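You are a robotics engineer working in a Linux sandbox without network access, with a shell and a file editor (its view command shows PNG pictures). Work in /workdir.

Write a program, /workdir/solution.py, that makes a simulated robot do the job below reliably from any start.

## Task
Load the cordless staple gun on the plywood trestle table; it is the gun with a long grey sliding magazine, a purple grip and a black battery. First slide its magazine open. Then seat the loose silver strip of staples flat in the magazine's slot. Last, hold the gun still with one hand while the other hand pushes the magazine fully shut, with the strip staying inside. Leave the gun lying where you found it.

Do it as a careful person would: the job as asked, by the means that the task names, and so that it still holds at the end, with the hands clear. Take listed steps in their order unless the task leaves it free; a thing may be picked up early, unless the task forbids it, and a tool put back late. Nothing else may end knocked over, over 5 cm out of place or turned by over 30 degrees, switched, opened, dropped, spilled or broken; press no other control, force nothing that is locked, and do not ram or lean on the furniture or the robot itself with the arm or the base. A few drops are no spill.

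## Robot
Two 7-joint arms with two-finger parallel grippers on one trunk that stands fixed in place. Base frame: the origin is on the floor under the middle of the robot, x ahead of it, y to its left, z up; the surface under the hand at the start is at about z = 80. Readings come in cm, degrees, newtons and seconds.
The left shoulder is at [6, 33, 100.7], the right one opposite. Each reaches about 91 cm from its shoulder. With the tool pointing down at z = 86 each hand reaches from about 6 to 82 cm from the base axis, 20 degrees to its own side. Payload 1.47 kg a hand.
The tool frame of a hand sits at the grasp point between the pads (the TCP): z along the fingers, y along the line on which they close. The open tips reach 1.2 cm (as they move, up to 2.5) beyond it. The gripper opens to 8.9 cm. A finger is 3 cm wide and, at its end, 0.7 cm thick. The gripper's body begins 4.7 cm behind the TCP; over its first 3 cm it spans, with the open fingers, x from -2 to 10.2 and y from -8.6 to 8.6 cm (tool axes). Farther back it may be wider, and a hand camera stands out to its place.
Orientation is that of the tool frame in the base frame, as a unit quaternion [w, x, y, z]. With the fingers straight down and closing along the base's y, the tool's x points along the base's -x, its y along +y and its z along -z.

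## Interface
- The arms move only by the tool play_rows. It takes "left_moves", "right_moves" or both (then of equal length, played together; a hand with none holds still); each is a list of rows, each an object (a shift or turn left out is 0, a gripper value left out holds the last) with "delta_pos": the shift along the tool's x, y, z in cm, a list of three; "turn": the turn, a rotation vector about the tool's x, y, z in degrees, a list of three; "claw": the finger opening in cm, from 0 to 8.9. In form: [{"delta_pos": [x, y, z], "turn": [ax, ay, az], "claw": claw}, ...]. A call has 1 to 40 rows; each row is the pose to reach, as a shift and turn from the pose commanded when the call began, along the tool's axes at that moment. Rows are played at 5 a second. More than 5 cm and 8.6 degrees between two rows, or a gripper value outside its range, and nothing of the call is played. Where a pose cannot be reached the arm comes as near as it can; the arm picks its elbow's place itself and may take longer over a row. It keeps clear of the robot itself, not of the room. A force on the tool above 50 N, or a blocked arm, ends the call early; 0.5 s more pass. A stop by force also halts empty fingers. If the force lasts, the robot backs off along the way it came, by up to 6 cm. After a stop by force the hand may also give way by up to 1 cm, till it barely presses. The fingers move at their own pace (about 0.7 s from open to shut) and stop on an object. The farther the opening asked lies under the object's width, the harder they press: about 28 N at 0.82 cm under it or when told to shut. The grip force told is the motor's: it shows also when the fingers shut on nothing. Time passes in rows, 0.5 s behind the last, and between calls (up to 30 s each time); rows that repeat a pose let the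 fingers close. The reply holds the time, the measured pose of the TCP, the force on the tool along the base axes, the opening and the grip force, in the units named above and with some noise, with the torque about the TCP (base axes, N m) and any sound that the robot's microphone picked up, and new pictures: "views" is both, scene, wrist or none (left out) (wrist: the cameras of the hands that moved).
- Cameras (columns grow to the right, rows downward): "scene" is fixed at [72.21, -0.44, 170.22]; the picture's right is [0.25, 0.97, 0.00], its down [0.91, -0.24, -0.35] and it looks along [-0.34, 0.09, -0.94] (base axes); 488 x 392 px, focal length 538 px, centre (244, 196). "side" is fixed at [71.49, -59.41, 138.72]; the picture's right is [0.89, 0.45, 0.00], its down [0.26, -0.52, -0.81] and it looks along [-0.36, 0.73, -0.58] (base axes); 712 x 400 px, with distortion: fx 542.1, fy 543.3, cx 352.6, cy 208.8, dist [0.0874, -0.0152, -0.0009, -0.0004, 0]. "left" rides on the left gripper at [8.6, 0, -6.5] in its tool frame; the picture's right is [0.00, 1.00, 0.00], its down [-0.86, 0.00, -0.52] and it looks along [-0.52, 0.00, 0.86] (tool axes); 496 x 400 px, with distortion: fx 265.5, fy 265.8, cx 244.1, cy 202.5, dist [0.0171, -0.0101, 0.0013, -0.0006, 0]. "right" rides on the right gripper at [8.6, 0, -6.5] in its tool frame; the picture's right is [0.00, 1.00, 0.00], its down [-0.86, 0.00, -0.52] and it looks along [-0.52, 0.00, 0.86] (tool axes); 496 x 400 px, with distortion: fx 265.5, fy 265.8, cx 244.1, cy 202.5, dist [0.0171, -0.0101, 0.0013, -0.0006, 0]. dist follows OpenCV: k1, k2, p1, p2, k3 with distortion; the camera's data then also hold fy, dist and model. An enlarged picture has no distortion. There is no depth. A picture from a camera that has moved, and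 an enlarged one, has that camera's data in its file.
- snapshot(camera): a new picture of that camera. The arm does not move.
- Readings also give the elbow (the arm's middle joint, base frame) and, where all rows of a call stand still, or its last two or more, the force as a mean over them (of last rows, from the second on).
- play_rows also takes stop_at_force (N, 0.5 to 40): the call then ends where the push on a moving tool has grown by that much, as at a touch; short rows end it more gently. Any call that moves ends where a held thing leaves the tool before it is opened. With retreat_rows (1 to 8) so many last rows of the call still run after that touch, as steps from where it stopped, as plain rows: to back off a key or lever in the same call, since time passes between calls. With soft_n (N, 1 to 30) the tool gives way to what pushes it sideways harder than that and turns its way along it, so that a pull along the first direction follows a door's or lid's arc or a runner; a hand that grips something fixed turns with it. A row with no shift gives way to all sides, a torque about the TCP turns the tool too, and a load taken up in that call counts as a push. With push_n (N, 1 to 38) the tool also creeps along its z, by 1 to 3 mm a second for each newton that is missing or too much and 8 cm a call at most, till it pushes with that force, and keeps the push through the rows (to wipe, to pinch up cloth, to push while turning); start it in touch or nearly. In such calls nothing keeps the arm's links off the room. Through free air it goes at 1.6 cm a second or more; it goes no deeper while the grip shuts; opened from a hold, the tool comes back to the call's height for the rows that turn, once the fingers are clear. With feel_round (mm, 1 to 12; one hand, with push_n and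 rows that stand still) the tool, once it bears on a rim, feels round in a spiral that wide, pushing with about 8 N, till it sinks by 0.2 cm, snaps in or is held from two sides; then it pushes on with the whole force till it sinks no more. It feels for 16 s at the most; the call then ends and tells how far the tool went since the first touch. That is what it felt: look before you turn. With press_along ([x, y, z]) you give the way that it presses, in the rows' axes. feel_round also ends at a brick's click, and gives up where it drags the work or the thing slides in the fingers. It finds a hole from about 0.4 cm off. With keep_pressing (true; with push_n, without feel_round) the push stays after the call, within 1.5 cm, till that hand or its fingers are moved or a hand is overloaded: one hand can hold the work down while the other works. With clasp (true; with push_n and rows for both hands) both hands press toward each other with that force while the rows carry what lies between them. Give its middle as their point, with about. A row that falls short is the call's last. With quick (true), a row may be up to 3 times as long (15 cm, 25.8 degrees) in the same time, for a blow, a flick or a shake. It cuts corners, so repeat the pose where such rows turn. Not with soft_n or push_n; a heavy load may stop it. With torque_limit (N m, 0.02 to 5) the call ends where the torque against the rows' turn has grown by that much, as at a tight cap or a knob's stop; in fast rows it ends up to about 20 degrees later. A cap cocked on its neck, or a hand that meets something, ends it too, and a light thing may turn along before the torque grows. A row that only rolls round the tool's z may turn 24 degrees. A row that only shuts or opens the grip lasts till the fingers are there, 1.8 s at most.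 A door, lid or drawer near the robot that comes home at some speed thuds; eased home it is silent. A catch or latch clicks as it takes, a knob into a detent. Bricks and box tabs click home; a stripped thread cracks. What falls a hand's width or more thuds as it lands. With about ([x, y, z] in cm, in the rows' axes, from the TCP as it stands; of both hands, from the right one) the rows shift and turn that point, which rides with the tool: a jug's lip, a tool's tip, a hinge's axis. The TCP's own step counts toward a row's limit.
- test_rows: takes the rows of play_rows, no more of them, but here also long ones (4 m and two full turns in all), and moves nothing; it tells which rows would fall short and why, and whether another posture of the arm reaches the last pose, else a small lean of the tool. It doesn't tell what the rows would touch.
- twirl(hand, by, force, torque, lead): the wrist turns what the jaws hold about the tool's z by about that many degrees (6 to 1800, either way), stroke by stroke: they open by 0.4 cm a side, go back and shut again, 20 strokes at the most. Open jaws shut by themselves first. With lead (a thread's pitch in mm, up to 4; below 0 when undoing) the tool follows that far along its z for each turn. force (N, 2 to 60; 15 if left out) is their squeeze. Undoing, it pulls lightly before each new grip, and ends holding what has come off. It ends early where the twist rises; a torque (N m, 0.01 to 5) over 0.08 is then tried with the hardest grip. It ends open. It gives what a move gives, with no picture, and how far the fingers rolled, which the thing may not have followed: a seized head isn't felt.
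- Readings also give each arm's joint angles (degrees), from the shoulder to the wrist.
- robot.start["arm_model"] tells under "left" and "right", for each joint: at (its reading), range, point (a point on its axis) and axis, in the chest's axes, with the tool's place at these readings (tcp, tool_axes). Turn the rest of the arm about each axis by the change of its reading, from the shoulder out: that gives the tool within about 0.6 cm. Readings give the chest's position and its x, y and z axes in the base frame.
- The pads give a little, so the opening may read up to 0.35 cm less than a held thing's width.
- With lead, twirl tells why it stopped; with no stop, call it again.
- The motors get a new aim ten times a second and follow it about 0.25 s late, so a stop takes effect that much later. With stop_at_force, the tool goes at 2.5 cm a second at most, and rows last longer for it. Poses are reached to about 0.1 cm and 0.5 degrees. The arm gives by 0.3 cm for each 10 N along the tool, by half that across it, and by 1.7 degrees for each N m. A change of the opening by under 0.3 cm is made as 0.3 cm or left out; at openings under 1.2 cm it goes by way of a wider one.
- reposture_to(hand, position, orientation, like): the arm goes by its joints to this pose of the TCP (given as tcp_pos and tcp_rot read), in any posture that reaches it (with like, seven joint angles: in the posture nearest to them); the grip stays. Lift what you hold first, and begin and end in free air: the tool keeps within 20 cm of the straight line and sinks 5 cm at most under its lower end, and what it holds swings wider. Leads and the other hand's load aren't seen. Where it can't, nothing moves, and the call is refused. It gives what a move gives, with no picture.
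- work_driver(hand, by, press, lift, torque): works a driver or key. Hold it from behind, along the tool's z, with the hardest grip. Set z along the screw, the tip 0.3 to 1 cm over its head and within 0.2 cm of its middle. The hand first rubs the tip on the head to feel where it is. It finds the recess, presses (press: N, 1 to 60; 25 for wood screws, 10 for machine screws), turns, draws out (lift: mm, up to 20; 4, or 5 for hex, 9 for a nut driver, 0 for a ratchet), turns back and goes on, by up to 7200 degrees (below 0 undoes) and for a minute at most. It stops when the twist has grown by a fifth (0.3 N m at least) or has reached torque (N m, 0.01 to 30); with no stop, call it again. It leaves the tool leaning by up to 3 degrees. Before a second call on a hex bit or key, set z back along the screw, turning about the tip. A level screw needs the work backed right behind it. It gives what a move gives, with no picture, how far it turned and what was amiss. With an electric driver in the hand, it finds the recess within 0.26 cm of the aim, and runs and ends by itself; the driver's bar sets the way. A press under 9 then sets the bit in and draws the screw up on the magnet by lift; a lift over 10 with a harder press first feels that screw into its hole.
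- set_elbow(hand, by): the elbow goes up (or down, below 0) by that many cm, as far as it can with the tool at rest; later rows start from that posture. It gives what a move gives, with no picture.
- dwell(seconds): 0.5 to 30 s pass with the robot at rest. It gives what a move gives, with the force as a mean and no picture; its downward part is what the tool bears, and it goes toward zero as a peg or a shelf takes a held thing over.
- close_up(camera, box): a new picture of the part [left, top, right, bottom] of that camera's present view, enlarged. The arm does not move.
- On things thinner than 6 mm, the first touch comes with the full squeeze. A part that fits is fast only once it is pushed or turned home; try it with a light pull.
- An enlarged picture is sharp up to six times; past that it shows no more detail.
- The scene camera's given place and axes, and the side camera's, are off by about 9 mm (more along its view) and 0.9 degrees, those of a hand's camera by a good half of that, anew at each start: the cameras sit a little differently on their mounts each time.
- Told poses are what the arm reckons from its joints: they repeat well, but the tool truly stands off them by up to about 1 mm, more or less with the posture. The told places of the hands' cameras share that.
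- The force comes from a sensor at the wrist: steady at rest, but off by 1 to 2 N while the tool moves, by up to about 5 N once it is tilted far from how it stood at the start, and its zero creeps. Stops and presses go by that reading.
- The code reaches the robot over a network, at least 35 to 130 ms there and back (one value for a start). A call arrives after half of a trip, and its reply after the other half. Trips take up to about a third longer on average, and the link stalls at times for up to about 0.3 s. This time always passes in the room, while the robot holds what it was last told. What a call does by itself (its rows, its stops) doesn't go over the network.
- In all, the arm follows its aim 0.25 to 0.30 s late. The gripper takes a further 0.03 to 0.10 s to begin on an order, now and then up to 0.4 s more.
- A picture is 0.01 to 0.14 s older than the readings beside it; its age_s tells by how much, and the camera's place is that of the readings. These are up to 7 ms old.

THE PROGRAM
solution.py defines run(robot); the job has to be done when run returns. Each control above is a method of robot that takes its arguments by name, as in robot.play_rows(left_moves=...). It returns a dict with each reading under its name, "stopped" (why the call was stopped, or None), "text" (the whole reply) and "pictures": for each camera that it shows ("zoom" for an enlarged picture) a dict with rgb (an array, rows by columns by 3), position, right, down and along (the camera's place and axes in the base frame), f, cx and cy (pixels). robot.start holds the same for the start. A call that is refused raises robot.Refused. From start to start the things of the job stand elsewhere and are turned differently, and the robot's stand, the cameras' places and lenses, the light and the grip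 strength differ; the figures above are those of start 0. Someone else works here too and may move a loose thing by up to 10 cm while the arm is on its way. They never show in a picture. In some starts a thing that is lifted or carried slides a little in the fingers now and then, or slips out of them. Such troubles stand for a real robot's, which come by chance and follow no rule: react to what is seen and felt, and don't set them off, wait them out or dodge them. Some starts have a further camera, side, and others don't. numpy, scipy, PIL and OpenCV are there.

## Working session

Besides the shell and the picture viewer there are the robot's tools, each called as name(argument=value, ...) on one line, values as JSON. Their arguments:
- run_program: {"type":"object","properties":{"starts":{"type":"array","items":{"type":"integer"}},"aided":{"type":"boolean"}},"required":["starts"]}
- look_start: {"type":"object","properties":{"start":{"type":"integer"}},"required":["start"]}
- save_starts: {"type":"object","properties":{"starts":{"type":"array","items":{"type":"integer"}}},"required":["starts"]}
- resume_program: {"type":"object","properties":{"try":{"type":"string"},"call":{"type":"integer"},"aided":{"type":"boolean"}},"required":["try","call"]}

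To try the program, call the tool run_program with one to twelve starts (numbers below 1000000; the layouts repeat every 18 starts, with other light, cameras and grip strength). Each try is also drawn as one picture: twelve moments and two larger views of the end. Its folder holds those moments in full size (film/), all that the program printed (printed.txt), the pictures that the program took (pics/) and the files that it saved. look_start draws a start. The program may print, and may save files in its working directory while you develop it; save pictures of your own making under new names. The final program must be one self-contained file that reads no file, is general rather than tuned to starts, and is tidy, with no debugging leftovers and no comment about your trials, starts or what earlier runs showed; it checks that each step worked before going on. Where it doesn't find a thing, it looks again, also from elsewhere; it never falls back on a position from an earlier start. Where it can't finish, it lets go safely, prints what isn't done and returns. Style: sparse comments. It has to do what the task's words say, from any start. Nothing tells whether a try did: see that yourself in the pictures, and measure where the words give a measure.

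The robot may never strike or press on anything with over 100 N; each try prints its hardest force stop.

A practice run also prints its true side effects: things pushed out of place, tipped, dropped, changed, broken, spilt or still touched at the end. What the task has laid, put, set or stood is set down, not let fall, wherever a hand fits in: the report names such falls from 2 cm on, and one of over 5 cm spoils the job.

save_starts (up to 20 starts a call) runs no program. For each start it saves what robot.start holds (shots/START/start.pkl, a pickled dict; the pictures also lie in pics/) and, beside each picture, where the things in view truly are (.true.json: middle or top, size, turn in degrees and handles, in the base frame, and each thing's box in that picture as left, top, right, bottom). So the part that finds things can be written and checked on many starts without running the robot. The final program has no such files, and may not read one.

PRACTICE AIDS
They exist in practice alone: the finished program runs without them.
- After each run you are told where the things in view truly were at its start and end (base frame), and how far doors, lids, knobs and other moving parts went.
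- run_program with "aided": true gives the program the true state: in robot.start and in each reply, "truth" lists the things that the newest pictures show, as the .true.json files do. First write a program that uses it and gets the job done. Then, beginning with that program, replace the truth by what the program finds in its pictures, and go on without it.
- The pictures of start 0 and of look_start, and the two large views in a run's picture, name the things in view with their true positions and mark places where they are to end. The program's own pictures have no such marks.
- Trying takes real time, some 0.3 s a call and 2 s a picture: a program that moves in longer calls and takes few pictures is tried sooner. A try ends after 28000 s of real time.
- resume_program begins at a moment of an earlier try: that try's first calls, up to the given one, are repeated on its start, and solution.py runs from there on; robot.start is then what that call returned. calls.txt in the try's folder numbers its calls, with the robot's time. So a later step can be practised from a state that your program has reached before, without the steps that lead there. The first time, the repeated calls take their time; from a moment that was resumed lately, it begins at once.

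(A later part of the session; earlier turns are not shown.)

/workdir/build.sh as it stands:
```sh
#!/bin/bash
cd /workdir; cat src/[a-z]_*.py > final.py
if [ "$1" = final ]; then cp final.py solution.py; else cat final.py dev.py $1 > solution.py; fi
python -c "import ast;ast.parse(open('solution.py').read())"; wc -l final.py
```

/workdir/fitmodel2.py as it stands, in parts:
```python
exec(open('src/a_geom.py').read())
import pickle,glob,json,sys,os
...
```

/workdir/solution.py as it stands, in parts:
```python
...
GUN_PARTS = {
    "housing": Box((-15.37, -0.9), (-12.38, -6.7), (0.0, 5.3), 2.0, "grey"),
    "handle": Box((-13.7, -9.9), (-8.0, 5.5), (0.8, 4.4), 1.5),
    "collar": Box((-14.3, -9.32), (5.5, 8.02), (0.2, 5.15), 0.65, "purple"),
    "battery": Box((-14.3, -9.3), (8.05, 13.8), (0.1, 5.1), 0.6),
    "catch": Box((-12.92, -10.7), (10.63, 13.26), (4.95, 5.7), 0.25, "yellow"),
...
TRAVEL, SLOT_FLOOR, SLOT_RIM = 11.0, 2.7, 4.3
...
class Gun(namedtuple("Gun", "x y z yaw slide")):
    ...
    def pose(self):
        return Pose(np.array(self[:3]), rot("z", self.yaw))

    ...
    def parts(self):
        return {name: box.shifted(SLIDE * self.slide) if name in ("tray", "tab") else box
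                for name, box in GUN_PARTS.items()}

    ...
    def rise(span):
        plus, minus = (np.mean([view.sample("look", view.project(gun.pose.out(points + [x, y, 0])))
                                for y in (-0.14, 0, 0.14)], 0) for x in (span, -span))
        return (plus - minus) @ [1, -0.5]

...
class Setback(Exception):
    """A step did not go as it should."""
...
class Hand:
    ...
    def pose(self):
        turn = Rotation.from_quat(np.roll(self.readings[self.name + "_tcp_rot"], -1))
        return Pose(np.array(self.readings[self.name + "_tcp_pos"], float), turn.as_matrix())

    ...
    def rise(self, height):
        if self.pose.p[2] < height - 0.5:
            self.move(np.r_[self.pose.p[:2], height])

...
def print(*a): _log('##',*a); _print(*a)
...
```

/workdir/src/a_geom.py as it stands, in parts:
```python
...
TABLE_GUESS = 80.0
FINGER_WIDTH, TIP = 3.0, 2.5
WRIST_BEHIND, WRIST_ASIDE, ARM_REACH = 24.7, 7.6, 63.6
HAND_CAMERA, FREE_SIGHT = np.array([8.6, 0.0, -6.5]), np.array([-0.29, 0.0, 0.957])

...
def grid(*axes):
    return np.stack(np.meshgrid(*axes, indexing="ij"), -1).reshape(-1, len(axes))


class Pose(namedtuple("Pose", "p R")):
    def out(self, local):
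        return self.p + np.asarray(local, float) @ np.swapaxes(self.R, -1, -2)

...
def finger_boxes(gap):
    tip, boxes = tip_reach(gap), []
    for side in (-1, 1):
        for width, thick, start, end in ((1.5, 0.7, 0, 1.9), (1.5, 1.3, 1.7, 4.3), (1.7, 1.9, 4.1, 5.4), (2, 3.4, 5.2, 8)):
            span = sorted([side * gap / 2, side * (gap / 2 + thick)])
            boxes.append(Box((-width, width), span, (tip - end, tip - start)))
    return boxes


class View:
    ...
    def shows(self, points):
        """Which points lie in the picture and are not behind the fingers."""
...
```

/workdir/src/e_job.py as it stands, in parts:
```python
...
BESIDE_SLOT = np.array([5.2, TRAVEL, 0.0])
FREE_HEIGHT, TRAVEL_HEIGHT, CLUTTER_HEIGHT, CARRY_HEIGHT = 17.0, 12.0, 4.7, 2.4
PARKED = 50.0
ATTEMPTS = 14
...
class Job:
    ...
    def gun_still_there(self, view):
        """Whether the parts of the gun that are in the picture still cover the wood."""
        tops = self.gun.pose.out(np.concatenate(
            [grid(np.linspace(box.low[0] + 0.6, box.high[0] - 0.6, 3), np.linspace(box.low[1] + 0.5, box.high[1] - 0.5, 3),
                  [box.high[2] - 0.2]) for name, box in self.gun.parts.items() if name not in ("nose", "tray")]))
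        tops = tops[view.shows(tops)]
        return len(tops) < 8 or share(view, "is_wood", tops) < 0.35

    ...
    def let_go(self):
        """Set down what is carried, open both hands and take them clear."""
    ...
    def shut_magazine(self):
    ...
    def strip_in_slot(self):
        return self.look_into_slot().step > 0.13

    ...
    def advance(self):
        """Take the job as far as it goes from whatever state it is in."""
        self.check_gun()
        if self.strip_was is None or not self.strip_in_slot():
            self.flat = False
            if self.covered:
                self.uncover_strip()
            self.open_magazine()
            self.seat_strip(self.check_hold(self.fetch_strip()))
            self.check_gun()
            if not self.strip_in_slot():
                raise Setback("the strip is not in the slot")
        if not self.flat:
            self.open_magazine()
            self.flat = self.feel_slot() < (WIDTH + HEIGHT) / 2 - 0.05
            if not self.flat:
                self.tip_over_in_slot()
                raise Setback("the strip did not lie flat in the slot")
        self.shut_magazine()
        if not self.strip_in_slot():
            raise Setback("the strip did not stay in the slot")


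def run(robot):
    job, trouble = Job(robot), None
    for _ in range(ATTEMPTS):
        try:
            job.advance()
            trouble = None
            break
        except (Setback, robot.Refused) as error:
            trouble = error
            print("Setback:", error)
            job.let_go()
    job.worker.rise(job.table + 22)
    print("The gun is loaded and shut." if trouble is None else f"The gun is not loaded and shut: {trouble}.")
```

```bash
cd /workdir && python - <<'E'
s=open('src/a_geom.py').read()
old='''        for width, thick, start, end in ((1.5, 0.7, 0, 1.9), (1.5, 1.3, 1.7, 4.3), (1.7, 1.9, 4.1, 5.4), (2, 3.4, 5.2, 8)):
'''
assert old in s
s=s.replace(old,'''        for width, thick, start, end in FINGER_SECTIONS:
''')
s=s.replace('''FINGER_WIDTH, TIP = 3.0, 2.5
''','''FINGER_WIDTH, TIP = 3.0, 2.5
FINGER_SECTIONS = ((1.5, 0.7, 0.0, 1.9), (1.5, 1.3, 1.7, 4.3), (1.7, 1.9, 4.1, 5.4), (2.0, 3.4, 5.2, 8.0))
''')
open('src/a_geom.py','w').write(s)
s=open('src/e_job.py').read()
old=s[s.index('        tops = self.gun.pose.out(np.concatenate('):s.index('        tops = tops[view.shows(tops)]')]
s=s.replace(old,'''        tops = self.gun.pose.out(np.concatenate([
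            grid(*np.linspace(box.low[:2] + [0.6, 0.5], box.high[:2] - [0.6, 0.5], 3).T, [box.high[2] - 0.2])
            for name, box in self.gun.parts.items() if name not in ("nose", "tray")]))
''')
old=s[s.index('        self.shut_magazine()\n        if not self.strip_in_slot():'):]
s=s.replace(old,'''        self.shut_magazine()
        self.flat = self.strip_in_slot()
        if not self.flat:
            raise Setback("the strip did not stay in the slot")

    def undone(self):
        steps = ("opening the magazine", "seating the strip", "shutting the magazine")
        opened = self.gun is not None and self.gun.slide > TRAVEL - 0.7
        return ", ".join(steps[2 if self.flat else int(opened):])


def run(robot):
    job = Job(robot)
    for _ in range(ATTEMPTS):
        try:
            job.advance()
            print("The gun is loaded and shut.")
            break
        except (Setback, robot.Refused) as error:
            print("Setback:", error)
            with suppress(robot.Refused):
                job.let_go()
    else:
        print("Not done:", job.undone())
    job.worker.rise(job.table + END_HEIGHT)
''')
s=s.replace('''FREE_HEIGHT, TRAVEL_HEIGHT, CLUTTER_HEIGHT, CARRY_HEIGHT = 17.0, 12.0, 4.7, 2.4''','''END_HEIGHT, FREE_HEIGHT, TRAVEL_HEIGHT, CLUTTER_HEIGHT, CARRY_HEIGHT = 22.0, 17.0, 12.0, 4.7, 2.4''')
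open('src/e_job.py','w').write(s)
E
./build.sh final; awk 'length>120 {print FILENAME": "FNR": "length}' solution.py; python - <<'E'
import numpy as np, importlib.util
spec=importlib.util.spec_from_file_location('s','/workdir/solution.py'); m=importlib.util.module_from_spec(spec); spec.loader.exec_module(m)
for box in m.GUN_PARTS.values():
    a=m.grid(np.linspace(box.low[0] + 0.6, box.high[0] - 0.6, 3), np.linspace(box.low[1] + 0.5, box.high[1] - 0.5, 3),[box.high[2] - 0.2])
    b=m.grid(*np.linspace(box.low[:2] + [0.6, 0.5], box.high[:2] - [0.6, 0.5], 3).T, [box.high[2] - 0.2])
    assert np.allclose(a,b)
print('same')
E
grep -n "open(\|truth\|pickle" solution.py
```

```text
1072 final.py
same
```

run_program(starts=[109,110,111,112,113,114,115,116,117])

```text
start 109: the program ran to its end; ended at 133 s after 79 calls; force stops 0; side effects: none; picture: runs/034_start109/film.png
truly, at the start (base frame, cm): staple gun magazine middle [47.9, -15.7, 83.3], slid to 0.0 (shut 0.0, open 11.0); staple strip middle [54.2, 10.5, 80.4], turned -69.0 degrees; staple gun magazine top [47.9, -17.5, 82.5], turned 90.0 degrees; staple gun middle [42.2, -19.6, 82.6], turned -180.0 degrees; staple gun trigger middle [39.0, -22.0, 82.2], slid to -0.0 (shut 0.0, open 0.7); stapler safety nose middle [51.3, -28.2, 82.6], slid to -0.0 (shut 0.0, open 0.8); staple gun battery release catch middle [36.1, -5.6, 85.2], turned to -0.0 degrees (shut 0.0, open 10.0); staple gun battery middle [36.1, -6.6, 82.6], turned -180.0 degrees; seam roller wheel middle [35.0, 23.0, 81.9], turned to 0.0 degrees (shut 0.0, open 360.0); blue underlay piece middle [62.0, -19.0, 81.9], turned 90.0 degrees; plywood subfloor panel middle [62.0, -19.0, 80.9], turned 90.0 degrees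; blistered cork panel middle [50.0, 35.0, 80.7], turned 90.0 degrees; bare baseboard piece middle [67.9, 30.0, 80.6], turned 90.0 degrees; seam roller middle [32.9, 36.3, 81.5], turned 90.0 degrees; damp pine board middle [78.0, -17.0, 80.9], turned 90.0 degrees
truly, at the end (base frame, cm): staple gun magazine middle [47.7, -15.5, 83.3], slid to 0.0 (shut 0.0, open 11.0); staple strip middle [47.8, -17.4, 83.1], turned -89.0 degrees; staple gun magazine top [47.7, -17.3, 82.5], turned 91.0 degrees; staple gun middle [42.0, -19.5, 82.6], turned -179.0 degrees; staple gun trigger middle [38.9, -21.9, 82.2], slid to -0.0 (shut 0.0, open 0.7); staple gun battery release catch middle [35.7, -5.5, 85.2], turned to -0.0 degrees (shut 0.0, open 10.0); staple gun battery middle [35.7, -6.5, 82.6], turned -179.0 degrees; stapler safety nose middle [51.2, -28.0, 82.6], slid to -0.0 (shut 0.0, open 0.8); blue underlay piece middle [62.0, -19.0, 81.9], turned 90.0 degrees; plywood subfloor panel middle [62.0, -19.0, 80.9], turned 90.0 degrees; damp pine board middle [78.0, -17.0, 80.9], turned 90.0 degrees
truly, parts that move: staple gun magazine slides from 0 (shut) to 110 (open) mm: 0 at the start, 0 to 110 on the way, 0 at the end; staple gun trigger slides from 0 (shut) to 7 (open) mm: -0 at the start, -0 to -0 on the way, -0 at the end; stapler safety nose slides from 0 (shut) to 8 (open) mm: -0 at the start, -0 to -0 on the way, -0 at the end; staple gun battery release catch turns from 0 (shut) to 10 (open) degrees: -0 at the start, -0 to -0 on the way, -0 at the end; seam roller wheel turns from 0 (shut) to 360 (open) degrees: 0 at the start, 0 to 0 on the way, 0 at the end
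The gun is loaded and shut.

start 110: the program ran to its end; ended at 159 s after 91 calls; force stops 0; side effects: none; picture: runs/034_start110/film.png
truly, at the start (base frame, cm): staple gun magazine middle [52.9, -10.7, 83.3], slid to 0.0 (shut 0.0, open 11.0); staple strip middle [56.9, 12.7, 80.4], turned 45.0 degrees; staple gun magazine top [52.9, -12.5, 82.5], turned 90.0 degrees; staple gun middle [47.2, -14.6, 82.6], turned -180.0 degrees; staple gun battery release catch middle [41.1, -0.6, 85.2], turned to -0.0 degrees (shut 0.0, open 10.0); seam roller wheel middle [40.0, 28.0, 81.9], turned to 0.0 degrees (shut 0.0, open 360.0); staple gun battery middle [41.1, -1.6, 82.6], turned -180.0 degrees; staple gun trigger middle [44.0, -17.0, 82.2], slid to -0.0 (shut 0.0, open 0.7); blistered cork panel middle [55.0, 40.0, 80.7], turned 90.0 degrees; seam roller middle [37.9, 41.3, 81.5], turned 90.0 degrees; stapler safety nose middle [56.3, -23.2, 82.6], slid to -0.0 (shut 0.0, open 0.8); bare baseboard piece middle [72.9, 35.0, 80.6], turned 90.0 degrees; blue underlay piece middle [67.0, -14.0, 81.9], turned 90.0 degrees; plywood subfloor panel middle [67.0, -14.0, 80.9], turned 90.0 degrees
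truly, at the end (base frame, cm): staple gun magazine middle [52.7, -10.5, 83.3], slid to 0.0 (shut 0.0, open 11.0); staple strip middle [52.9, -12.3, 83.1], turned 91.0 degrees; staple gun magazine top [52.7, -12.3, 82.5], turned 91.0 degrees; staple gun middle [47.0, -14.5, 82.6], turned -179.0 degrees; staple gun trigger middle [43.9, -17.0, 82.2], slid to -0.0 (shut 0.0, open 0.7); staple gun battery release catch middle [40.7, -0.6, 85.2], turned to -0.0 degrees (shut 0.0, open 10.0); staple gun battery middle [40.7, -1.6, 82.6], turned -179.0 degrees; stapler safety nose middle [56.3, -23.0, 82.6], slid to -0.0 (shut 0.0, open 0.8); blue underlay piece middle [67.0, -14.0, 81.9], turned 90.0 degrees; plywood subfloor panel middle [67.0, -14.0, 80.9], turned 90.0 degrees; damp pine board middle [83.0, -12.0, 80.9], turned 90.0 degrees
truly, parts that move: staple gun magazine slides from 0 (shut) to 110 (open) mm: 0 at the start, 0 to 110 on the way, 0 at the end; staple gun battery release catch turns from 0 (shut) to 10 (open) degrees: -0 at the start, -0 to -0 on the way, -0 at the end; seam roller wheel turns from 0 (shut) to 360 (open) degrees: 0 at the start, 0 to 0 on the way, 0 at the end; staple gun trigger slides from 0 (shut) to 7 (open) mm: -0 at the start, -0 to -0 on the way, -0 at the end; stapler safety nose slides from 0 (shut) to 8 (open) mm: -0 at the start, -0 to -0 on the way, -0 at the end
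The gun is loaded and shut.

start 111: the program ran to its end; ended at 159 s after 95 calls; force stops 0; side effects: none; picture: runs/034_start111/film.png
truly, at the start (base frame, cm): staple gun magazine middle [52.9, -5.7, 83.3], slid to 0.0 (shut 0.0, open 11.0); staple strip middle [33.7, 8.1, 80.4], turned 105.0 degrees; staple gun magazine top [52.9, -7.5, 82.5], turned 90.0 degrees; staple gun middle [47.2, -9.6, 82.6], turned -180.0 degrees; staple gun trigger middle [44.0, -12.0, 82.2], slid to -0.0 (shut 0.0, open 0.7); stapler safety nose middle [56.3, -18.2, 82.6], slid to -0.0 (shut 0.0, open 0.8); staple gun battery release catch middle [41.1, 4.4, 85.2], turned to -0.0 degrees (shut 0.0, open 10.0); staple gun battery middle [41.1, 3.4, 82.6], turned -180.0 degrees; blue underlay piece middle [67.0, -9.0, 81.9], turned 90.0 degrees; plywood subfloor panel middle [67.0, -9.0, 80.9], turned 90.0 degrees; seam roller wheel middle [40.0, 33.0, 81.9], turned to 0.0 degrees (shut 0.0, open 360.0)
truly, at the end (base frame, cm): staple gun magazine middle [52.7, -5.7, 83.3], slid to 0.0 (shut 0.0, open 11.0); staple strip middle [52.8, -7.3, 83.1], turned 91.0 degrees; staple gun magazine top [52.8, -7.4, 82.5], turned 91.0 degrees; staple gun middle [47.0, -9.6, 82.6], turned -179.0 degrees; staple gun trigger middle [43.9, -12.0, 82.2], slid to -0.0 (shut 0.0, open 0.7); staple gun battery release catch middle [40.8, 4.4, 85.2], turned to -0.0 degrees (shut 0.0, open 10.0); staple gun battery middle [40.8, 3.4, 82.6], turned -179.0 degrees; stapler safety nose middle [56.3, -18.1, 82.6], slid to -0.0 (shut 0.0, open 0.8); blue underlay piece middle [67.0, -9.0, 81.9], turned 90.0 degrees; plywood subfloor panel middle [67.0, -9.0, 80.9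], turned 90.0 degrees; damp pine board middle [83.0, -7.0, 80.9], turned 90.0 degrees
truly, parts that move: staple gun magazine slides from 0 (shut) to 110 (open) mm: 0 at the start, 0 to 110 on the way, 0 at the end; staple gun trigger slides from 0 (shut) to 7 (open) mm: -0 at the start, -0 to -0 on the way, -0 at the end; stapler safety nose slides from 0 (shut) to 8 (open) mm: -0 at the start, -0 to -0 on the way, -0 at the end; staple gun battery release catch turns from 0 (shut) to 10 (open) degrees: -0 at the start, -0 to -0 on the way, -0 at the end; seam roller wheel turns from 0 (shut) to 360 (open) degrees: 0 at the start, 0 to 0 on the way, 0 at the end
Setback: the strip is no longer where it was
The gun is loaded and shut.

start 112: the program ran to its end; ended at 161 s after 97 calls; force stops 0; side effects: none; picture: runs/034_start112/film.png
truly, at the start (base frame, cm): staple gun magazine middle [47.9, -5.7, 83.3], slid to 0.0 (shut 0.0, open 11.0); staple strip middle [52.5, 18.8, 80.4], turned -78.0 degrees; staple gun magazine top [47.9, -7.5, 82.5], turned 90.0 degrees; staple gun middle [42.2, -9.6, 82.6], turned -180.0 degrees; staple gun battery release catch middle [36.1, 4.4, 85.2], turned to -0.0 degrees (shut 0.0, open 10.0); seam roller wheel middle [35.0, 33.0, 81.9], turned to 0.0 degrees (shut 0.0, open 360.0); staple gun battery middle [36.1, 3.4, 82.6], turned -180.0 degrees; staple gun trigger middle [39.0, -12.0, 82.2], slid to -0.0 (shut 0.0, open 0.7); stapler safety nose middle [51.3, -18.2, 82.6], slid to -0.0 (shut 0.0, open 0.8); blistered cork panel middle [50.0, 45.0, 80.7], turned 90.0 degrees; blue underlay piece middle [62.0, -9.0, 81.9], turned 90.0 degrees; plywood subfloor panel middle [62.0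, -9.0, 80.9], turned 90.0 degrees; seam roller middle [32.9, 46.3, 81.5], turned 90.0 degrees; bare baseboard piece middle [67.9, 40.0, 80.6], turned 90.0 degrees
truly, at the end (base frame, cm): staple gun magazine middle [47.7, -5.6, 83.3], slid to 0.0 (shut 0.0, open 11.0); staple strip middle [47.8, -7.3, 83.1], turned -89.0 degrees; staple gun magazine top [47.7, -7.3, 82.5], turned 91.0 degrees; staple gun middle [42.0, -9.6, 82.6], turned -179.0 degrees; staple gun trigger middle [38.9, -12.0, 82.2], slid to -0.0 (shut 0.0, open 0.7); staple gun battery release catch middle [35.7, 4.4, 85.2], turned to -0.0 degrees (shut 0.0, open 10.0); staple gun battery middle [35.7, 3.4, 82.6], turned -179.0 degrees; stapler safety nose middle [51.3, -18.0, 82.6], slid to -0.0 (shut 0.0, open 0.8); blue underlay piece middle [62.0, -9.0, 81.9], turned 90.0 degrees; plywood subfloor panel middle [62.0, -9.0, 80.9], turned 90.0 degrees; damp pine board middle [78.0, -7.0, 80.9], turned 90.0 degrees
truly, parts that move: staple gun magazine slides from 0 (shut) to 110 (open) mm: 0 at the start, 0 to 110 on the way, 0 at the end; staple gun battery release catch turns from 0 (shut) to 10 (open) degrees: -0 at the start, -0 to -0 on the way, -0 at the end; seam roller wheel turns from 0 (shut) to 360 (open) degrees: 0 at the start, 0 to 0 on the way, 0 at the end; staple gun trigger slides from 0 (shut) to 7 (open) mm: -0 at the start, -0 to -0 on the way, -0 at the end; stapler safety nose slides from 0 (shut) to 8 (open) mm: -0 at the start, -0 to -0 on the way, -0 at the end
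Setback: the strip is no longer where it was
The gun is loaded and shut.

start 113: the program ran to its end; ended at 160 s after 95 calls; force stops 0; side effects: none; picture: runs/034_start113/film.png
truly, at the start (base frame, cm): staple gun magazine middle [57.9, -10.7, 83.3], slid to 0.0 (shut 0.0, open 11.0); staple strip middle [51.8, 12.2, 80.4], turned 79.0 degrees; staple gun magazine top [57.9, -12.5, 82.5], turned 90.0 degrees; staple gun middle [52.2, -14.6, 82.6], turned -180.0 degrees; staple gun trigger middle [49.0, -17.0, 82.2], slid to -0.0 (shut 0.0, open 0.7); staple gun battery release catch middle [46.1, -0.6, 85.2], turned to -0.0 degrees (shut 0.0, open 10.0); seam roller wheel middle [45.0, 28.0, 81.9], turned to 0.0 degrees (shut 0.0, open 360.0); staple gun battery middle [46.1, -1.6, 82.6], turned -180.0 degrees; stapler safety nose middle [61.3, -23.2, 82.6], slid to -0.0 (shut 0.0, open 0.8); blue underlay piece middle [72.0, -14.0, 81.9], turned 90.0 degrees; seam roller middle [42.9, 41.3, 81.5], turned 90.0 degrees; plywood subfloor panel middle [72.0, -14.0, 80.9], turned 90.0 degrees
truly, at the end (base frame, cm): staple gun magazine middle [57.7, -10.7, 83.3], slid to 0.0 (shut 0.0, open 11.0); staple strip middle [57.8, -12.6, 83.1], turned 92.0 degrees; staple gun magazine top [57.8, -12.5, 82.5], turned 91.0 degrees; staple gun middle [52.1, -14.7, 82.6], turned -179.0 degrees; staple gun trigger middle [49.0, -17.1, 82.2], slid to -0.0 (shut 0.0, open 0.7); staple gun battery release catch middle [45.7, -0.8, 85.2], turned to -0.0 degrees (shut 0.0, open 10.0); staple gun battery middle [45.7, -1.8, 82.6], turned -179.0 degrees; stapler safety nose middle [61.3, -23.1, 82.6], slid to -0.0 (shut 0.0, open 0.8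); blue underlay piece middle [72.0, -14.0, 81.9], turned 90.0 degrees; plywood subfloor panel middle [72.0, -14.0, 80.9], turned 90.0 degrees; damp pine board middle [88.0, -12.0, 80.9], turned 90.0 degrees
truly, parts that move: staple gun magazine slides from 0 (shut) to 110 (open) mm: 0 at the start, 0 to 110 on the way, 0 at the end; staple gun trigger slides from 0 (shut) to 7 (open) mm: -0 at the start, -0 to -0 on the way, -0 at the end; staple gun battery release catch turns from 0 (shut) to 10 (open) degrees: -0 at the start, -0 to -0 on the way, -0 at the end; seam roller wheel turns from 0 (shut) to 360 (open) degrees: 0 at the start, 0 to 0 on the way, 0 at the end; stapler safety nose slides from 0 (shut) to 8 (open) mm: -0 at the start, -0 to -0 on the way, -0 at the end
Setback: the strip is no longer where it was
The gun is loaded and shut.

start 114: the program ran to its end; ended at 140 s after 82 calls; force stops 0; side effects: none; picture: runs/034_start114/film.png
truly, at the start (base frame, cm): staple gun magazine middle [47.9, -15.7, 83.3], slid to 0.0 (shut 0.0, open 11.0); staple strip middle [29.8, 15.6, 80.4], turned -77.0 degrees; staple gun magazine top [47.9, -17.5, 82.5], turned 90.0 degrees; staple gun middle [42.1, -19.7, 82.6], turned 180.0 degrees; staple gun battery release catch middle [36.1, -5.6, 85.2], turned to -0.0 degrees (shut 0.0, open 10.0); staple gun trigger middle [39.0, -22.0, 82.2], slid to -0.0 (shut 0.0, open 0.7); staple gun battery middle [36.1, -6.6, 82.6], turned 180.0 degrees; seam roller wheel middle [35.0, 23.0, 81.9], turned to 0.0 degrees (shut 0.0, open 360.0); stapler safety nose middle [51.2, -28.3, 82.6], slid to -0.0 (shut 0.0, open 0.8); blue underlay piece middle [62.0, -19.0, 81.9],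 turned 90.0 degrees; blistered cork panel middle [50.0, 35.0, 80.7], turned 90.0 degrees; plywood subfloor panel middle [62.0, -19.0, 80.9], turned 90.0 degrees; seam roller middle [32.9, 36.3, 81.5], turned 90.0 degrees
truly, at the end (base frame, cm): staple gun magazine middle [47.8, -15.8, 83.3], slid to 0.0 (shut 0.0, open 11.0); staple strip middle [47.8, -17.7, 83.1], turned -90.0 degrees; staple gun magazine top [47.8, -17.5, 82.5], turned 90.0 degrees; staple gun middle [42.0, -19.7, 82.6], turned -180.0 degrees; staple gun trigger middle [38.9, -22.1, 82.2], slid to -0.0 (shut 0.0, open 0.7); staple gun battery release catch middle [35.9, -5.6, 85.2], turned to -0.0 degrees (shut 0.0, open 10.0); staple gun battery middle [35.9, -6.6, 82.6], turned -180.0 degrees; stapler safety nose middle [51.2, -28.3, 82.6], slid to -0.0 (shut 0.0, open 0.8); blue underlay piece middle [62.0, -19.0, 81.9], turned 90.0 degrees; plywood subfloor panel middle [62.0, -19.0, 80.9], turned 90.0 degrees; damp pine board middle [78.0, -17.0, 80.9], turned 90.0 degrees
truly, parts that move: staple gun magazine slides from 0 (shut) to 110 (open) mm: 0 at the start, 0 to 110 on the way, 0 at the end; staple gun battery release catch turns from 0 (shut) to 10 (open) degrees: -0 at the start, -0 to -0 on the way, -0 at the end; staple gun trigger slides from 0 (shut) to 7 (open) mm: -0 at the start, -0 to -0 on the way, -0 at the end; seam roller wheel turns from 0 (shut) to 360 (open) degrees: 0 at the start, 0 to 0 on the way, 0 at the end; stapler safety nose slides from 0 (shut) to 8 (open) mm: -0 at the start, -0 to -0 on the way, -0 at the end
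The gun is loaded and shut.

start 115: the program ran to its end; ended at 134 s after 79 calls; force stops 0; side effects: none; picture: runs/034_start115/film.png
truly, at the start (base frame, cm): staple gun magazine middle [52.9, -15.7, 83.3], slid to 0.0 (shut 0.0, open 11.0); staple strip middle [37.1, 15.7, 80.4], turned 165.0 degrees; staple gun magazine top [52.9, -17.5, 82.5], turned 90.0 degrees; staple gun middle [47.1, -19.7, 82.6], turned 180.0 degrees; staple gun battery release catch middle [41.1, -5.6, 85.2], turned to -0.0 degrees (shut 0.0, open 10.0); staple gun trigger middle [44.0, -22.0, 82.2], slid to -0.0 (shut 0.0, open 0.7); staple gun battery middle [41.1, -6.6, 82.6], turned 180.0 degrees; seam roller wheel middle [40.0, 23.0, 81.9], turned to 0.0 degrees (shut 0.0, open 360.0); stapler safety nose middle [56.2, -28.3, 82.6], slid to -0.0 (shut 0.0, open 0.8); blue underlay piece middle [67.0, -19.0, 81.9], turned 90.0 degrees; seam roller middle [37.9, 36.3, 81.5], turned 90.0 degrees; plywood subfloor panel middle [67.0, -19.0, 80.9], turned 90.0 degrees; blistered cork panel middle [55.0, 35.0, 80.7], turned 90.0 degrees
truly, at the end (base frame, cm): staple gun magazine middle [52.8, -15.7, 83.3], slid to 0.0 (shut 0.0, open 11.0); staple strip middle [52.9, -17.5, 83.1], turned 90.0 degrees; staple gun magazine top [52.8, -17.5, 82.5], turned 90.0 degrees; staple gun middle [47.1, -19.7, 82.6], turned -180.0 degrees; staple gun trigger middle [44.0, -22.1, 82.2], slid to -0.0 (shut 0.0, open 0.7); staple gun battery release catch middle [40.9, -5.7, 85.2], turned to -0.0 degrees (shut 0.0, open 10.0); staple gun battery middle [40.9, -6.7, 82.6], turned -180.0 degrees; stapler safety nose middle [56.2, -28.2, 82.6], slid to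 -0.0 (shut 0.0, open 0.8); blue underlay piece middle [67.0, -19.0, 81.9], turned 90.0 degrees; plywood subfloor panel middle [67.0, -19.0, 80.9], turned 90.0 degrees; damp pine board middle [83.0, -17.0, 80.9], turned 90.0 degrees
truly, parts that move: staple gun magazine slides from 0 (shut) to 110 (open) mm: 0 at the start, 0 to 110 on the way, 0 at the end; staple gun battery release catch turns from 0 (shut) to 10 (open) degrees: -0 at the start, -0 to -0 on the way, -0 at the end; staple gun trigger slides from 0 (shut) to 7 (open) mm: -0 at the start, -0 to -0 on the way, -0 at the end; seam roller wheel turns from 0 (shut) to 360 (open) degrees: 0 at the start, 0 to 0 on the way, 0 at the end; stapler safety nose slides from 0 (shut) to 8 (open) mm: -0 at the start, -0 to -0 on the way, -0 at the end
The gun is loaded and shut.

start 116: the program ran to its end; ended at 145 s after 83 calls; force stops 0; side effects: none; picture: runs/034_start116/film.png
truly, at the start (base frame, cm): staple gun magazine middle [47.9, -15.7, 83.3], slid to 0.0 (shut 0.0, open 11.0); staple strip middle [41.7, 9.0, 80.4], turned 46.0 degrees; staple gun magazine top [47.9, -17.5, 82.5], turned 90.0 degrees; staple gun middle [42.2, -19.6, 82.6], turned -180.0 degrees; staple gun battery release catch middle [36.1, -5.6, 85.2], turned to -0.0 degrees (shut 0.0, open 10.0); staple gun trigger middle [39.0, -22.0, 82.2], slid to -0.0 (shut 0.0, open 0.7); seam roller wheel middle [35.0, 23.0, 81.9], turned to 0.0 degrees (shut 0.0, open 360.0); staple gun battery middle [36.1, -6.6, 82.6], turned -180.0 degrees; stapler safety nose middle [51.3, -28.2, 82.6], slid to -0.0 (shut 0.0, open 0.8); blistered cork panel middle [50.0, 35.0, 80.7], turned 90.0 degrees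; blue underlay piece middle [62.0, -19.0, 81.9], turned 90.0 degrees; plywood subfloor panel middle [62.0, -19.0, 80.9], turned 90.0 degrees; seam roller middle [32.9, 36.3, 81.5], turned 90.0 degrees
truly, at the end (base frame, cm): staple gun magazine middle [47.7, -15.5, 83.3], slid to 0.0 (shut 0.0, open 11.0); staple strip middle [47.7, -17.3, 83.1], turned 91.0 degrees; staple gun magazine top [47.7, -17.3, 82.5], turned 91.0 degrees; staple gun middle [42.0, -19.5, 82.6], turned -179.0 degrees; staple gun trigger middle [38.8, -21.9, 82.2], slid to -0.0 (shut 0.0, open 0.7); staple gun battery release catch middle [35.7, -5.5, 85.2], turned to -0.0 degrees (shut 0.0, open 10.0); staple gun battery middle [35.7, -6.5, 82.6], turned -179.0 degrees; stapler safety nose middle [51.2, -28.0, 82.6], slid to -0.0 (shut 0.0, open 0.8); blue underlay piece middle [62.0, -19.0, 81.9], turned 90.0 degrees; plywood subfloor panel middle [62.0, -19.0, 80.9], turned 90.0 degrees; damp pine board middle [78.0, -17.0, 80.9], turned 90.0 degrees
truly, parts that move: staple gun magazine slides from 0 (shut) to 110 (open) mm: 0 at the start, 0 to 110 on the way, 0 at the end; staple gun battery release catch turns from 0 (shut) to 10 (open) degrees: -0 at the start, -0 to -0 on the way, -0 at the end; staple gun trigger slides from 0 (shut) to 7 (open) mm: -0 at the start, -0 to -0 on the way, -0 at the end; seam roller wheel turns from 0 (shut) to 360 (open) degrees: 0 at the start, 0 to 0 on the way, 0 at the end; stapler safety nose slides from 0 (shut) to 8 (open) mm: -0 at the start, -0 to -0 on the way, -0 at the end
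The gun is loaded and shut.

start 117: the program ran to its end; ended at 134 s after 79 calls; force stops 0; side effects: none; picture: runs/034_start117/film.png
truly, at the start (base frame, cm): staple gun magazine middle [57.9, -5.7, 83.3], slid to 0.0 (shut 0.0, open 11.0); staple strip middle [61.3, 15.1, 80.4], turned 125.0 degrees; staple gun magazine top [57.9, -7.5, 82.5], turned 90.0 degrees; staple gun middle [52.2, -9.6, 82.6], turned -180.0 degrees; staple gun trigger middle [49.0, -12.0, 82.2], slid to -0.0 (shut 0.0, open 0.7); staple gun battery release catch middle [46.1, 4.4, 85.2], turned to -0.0 degrees (shut 0.0, open 10.0); staple gun battery middle [46.1, 3.4, 82.6], turned -180.0 degrees; stapler safety nose middle [61.3, -18.2, 82.6], slid to -0.0 (shut 0.0, open 0.8); seam roller wheel middle [45.0, 33.0, 81.9], turned to 0.0 degrees (shut 0.0, open 360.0); blue underlay piece middle [72.0, -9.0, 81.9], turned 90.0 degrees; plywood subfloor panel middle [72.0, -9.0, 80.9], turned 90.0 degrees
truly, at the end (base frame, cm): staple gun magazine middle [57.7, -5.7, 83.3], slid to 0.0 (shut 0.0, open 11.0); staple strip middle [57.8, -7.7, 83.1], turned 91.0 degrees; staple gun magazine top [57.7, -7.5, 82.5], turned 91.0 degrees; staple gun middle [52.0, -9.7, 82.6], turned -179.0 degrees; staple gun trigger middle [48.9, -12.1, 82.2], slid to -0.0 (shut 0.0, open 0.7); staple gun battery release catch middle [45.7, 4.3, 85.2], turned to -0.0 degrees (shut 0.0, open 10.0); staple gun battery middle [45.7, 3.3, 82.6], turned -179.0 degrees; stapler safety nose middle [61.2, -18.2, 82.6], slid to -0.0 (shut 0.0, open 0.8); blue underlay piece middle [72.0, -9.0, 81.9], turned 90.0 degrees; plywood subfloor panel middle [72.0, -9.0, 80.9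], turned 90.0 degrees; damp pine board middle [88.0, -7.0, 80.9], turned 90.0 degrees
truly, parts that move: staple gun magazine slides from 0 (shut) to 110 (open) mm: 0 at the start, 0 to 110 on the way, 0 at the end; staple gun trigger slides from 0 (shut) to 7 (open) mm: -0 at the start, -0 to -0 on the way, -0 at the end; staple gun battery release catch turns from 0 (shut) to 10 (open) degrees: -0 at the start, -0 to -0 on the way, -0 at the end; stapler safety nose slides from 0 (shut) to 8 (open) mm: -0 at the start, -0 to -0 on the way, -0 at the end; seam roller wheel turns from 0 (shut) to 360 (open) degrees: 0 at the start, 0 to 0 on the way, 0 at the end
The gun is loaded and shut.
```

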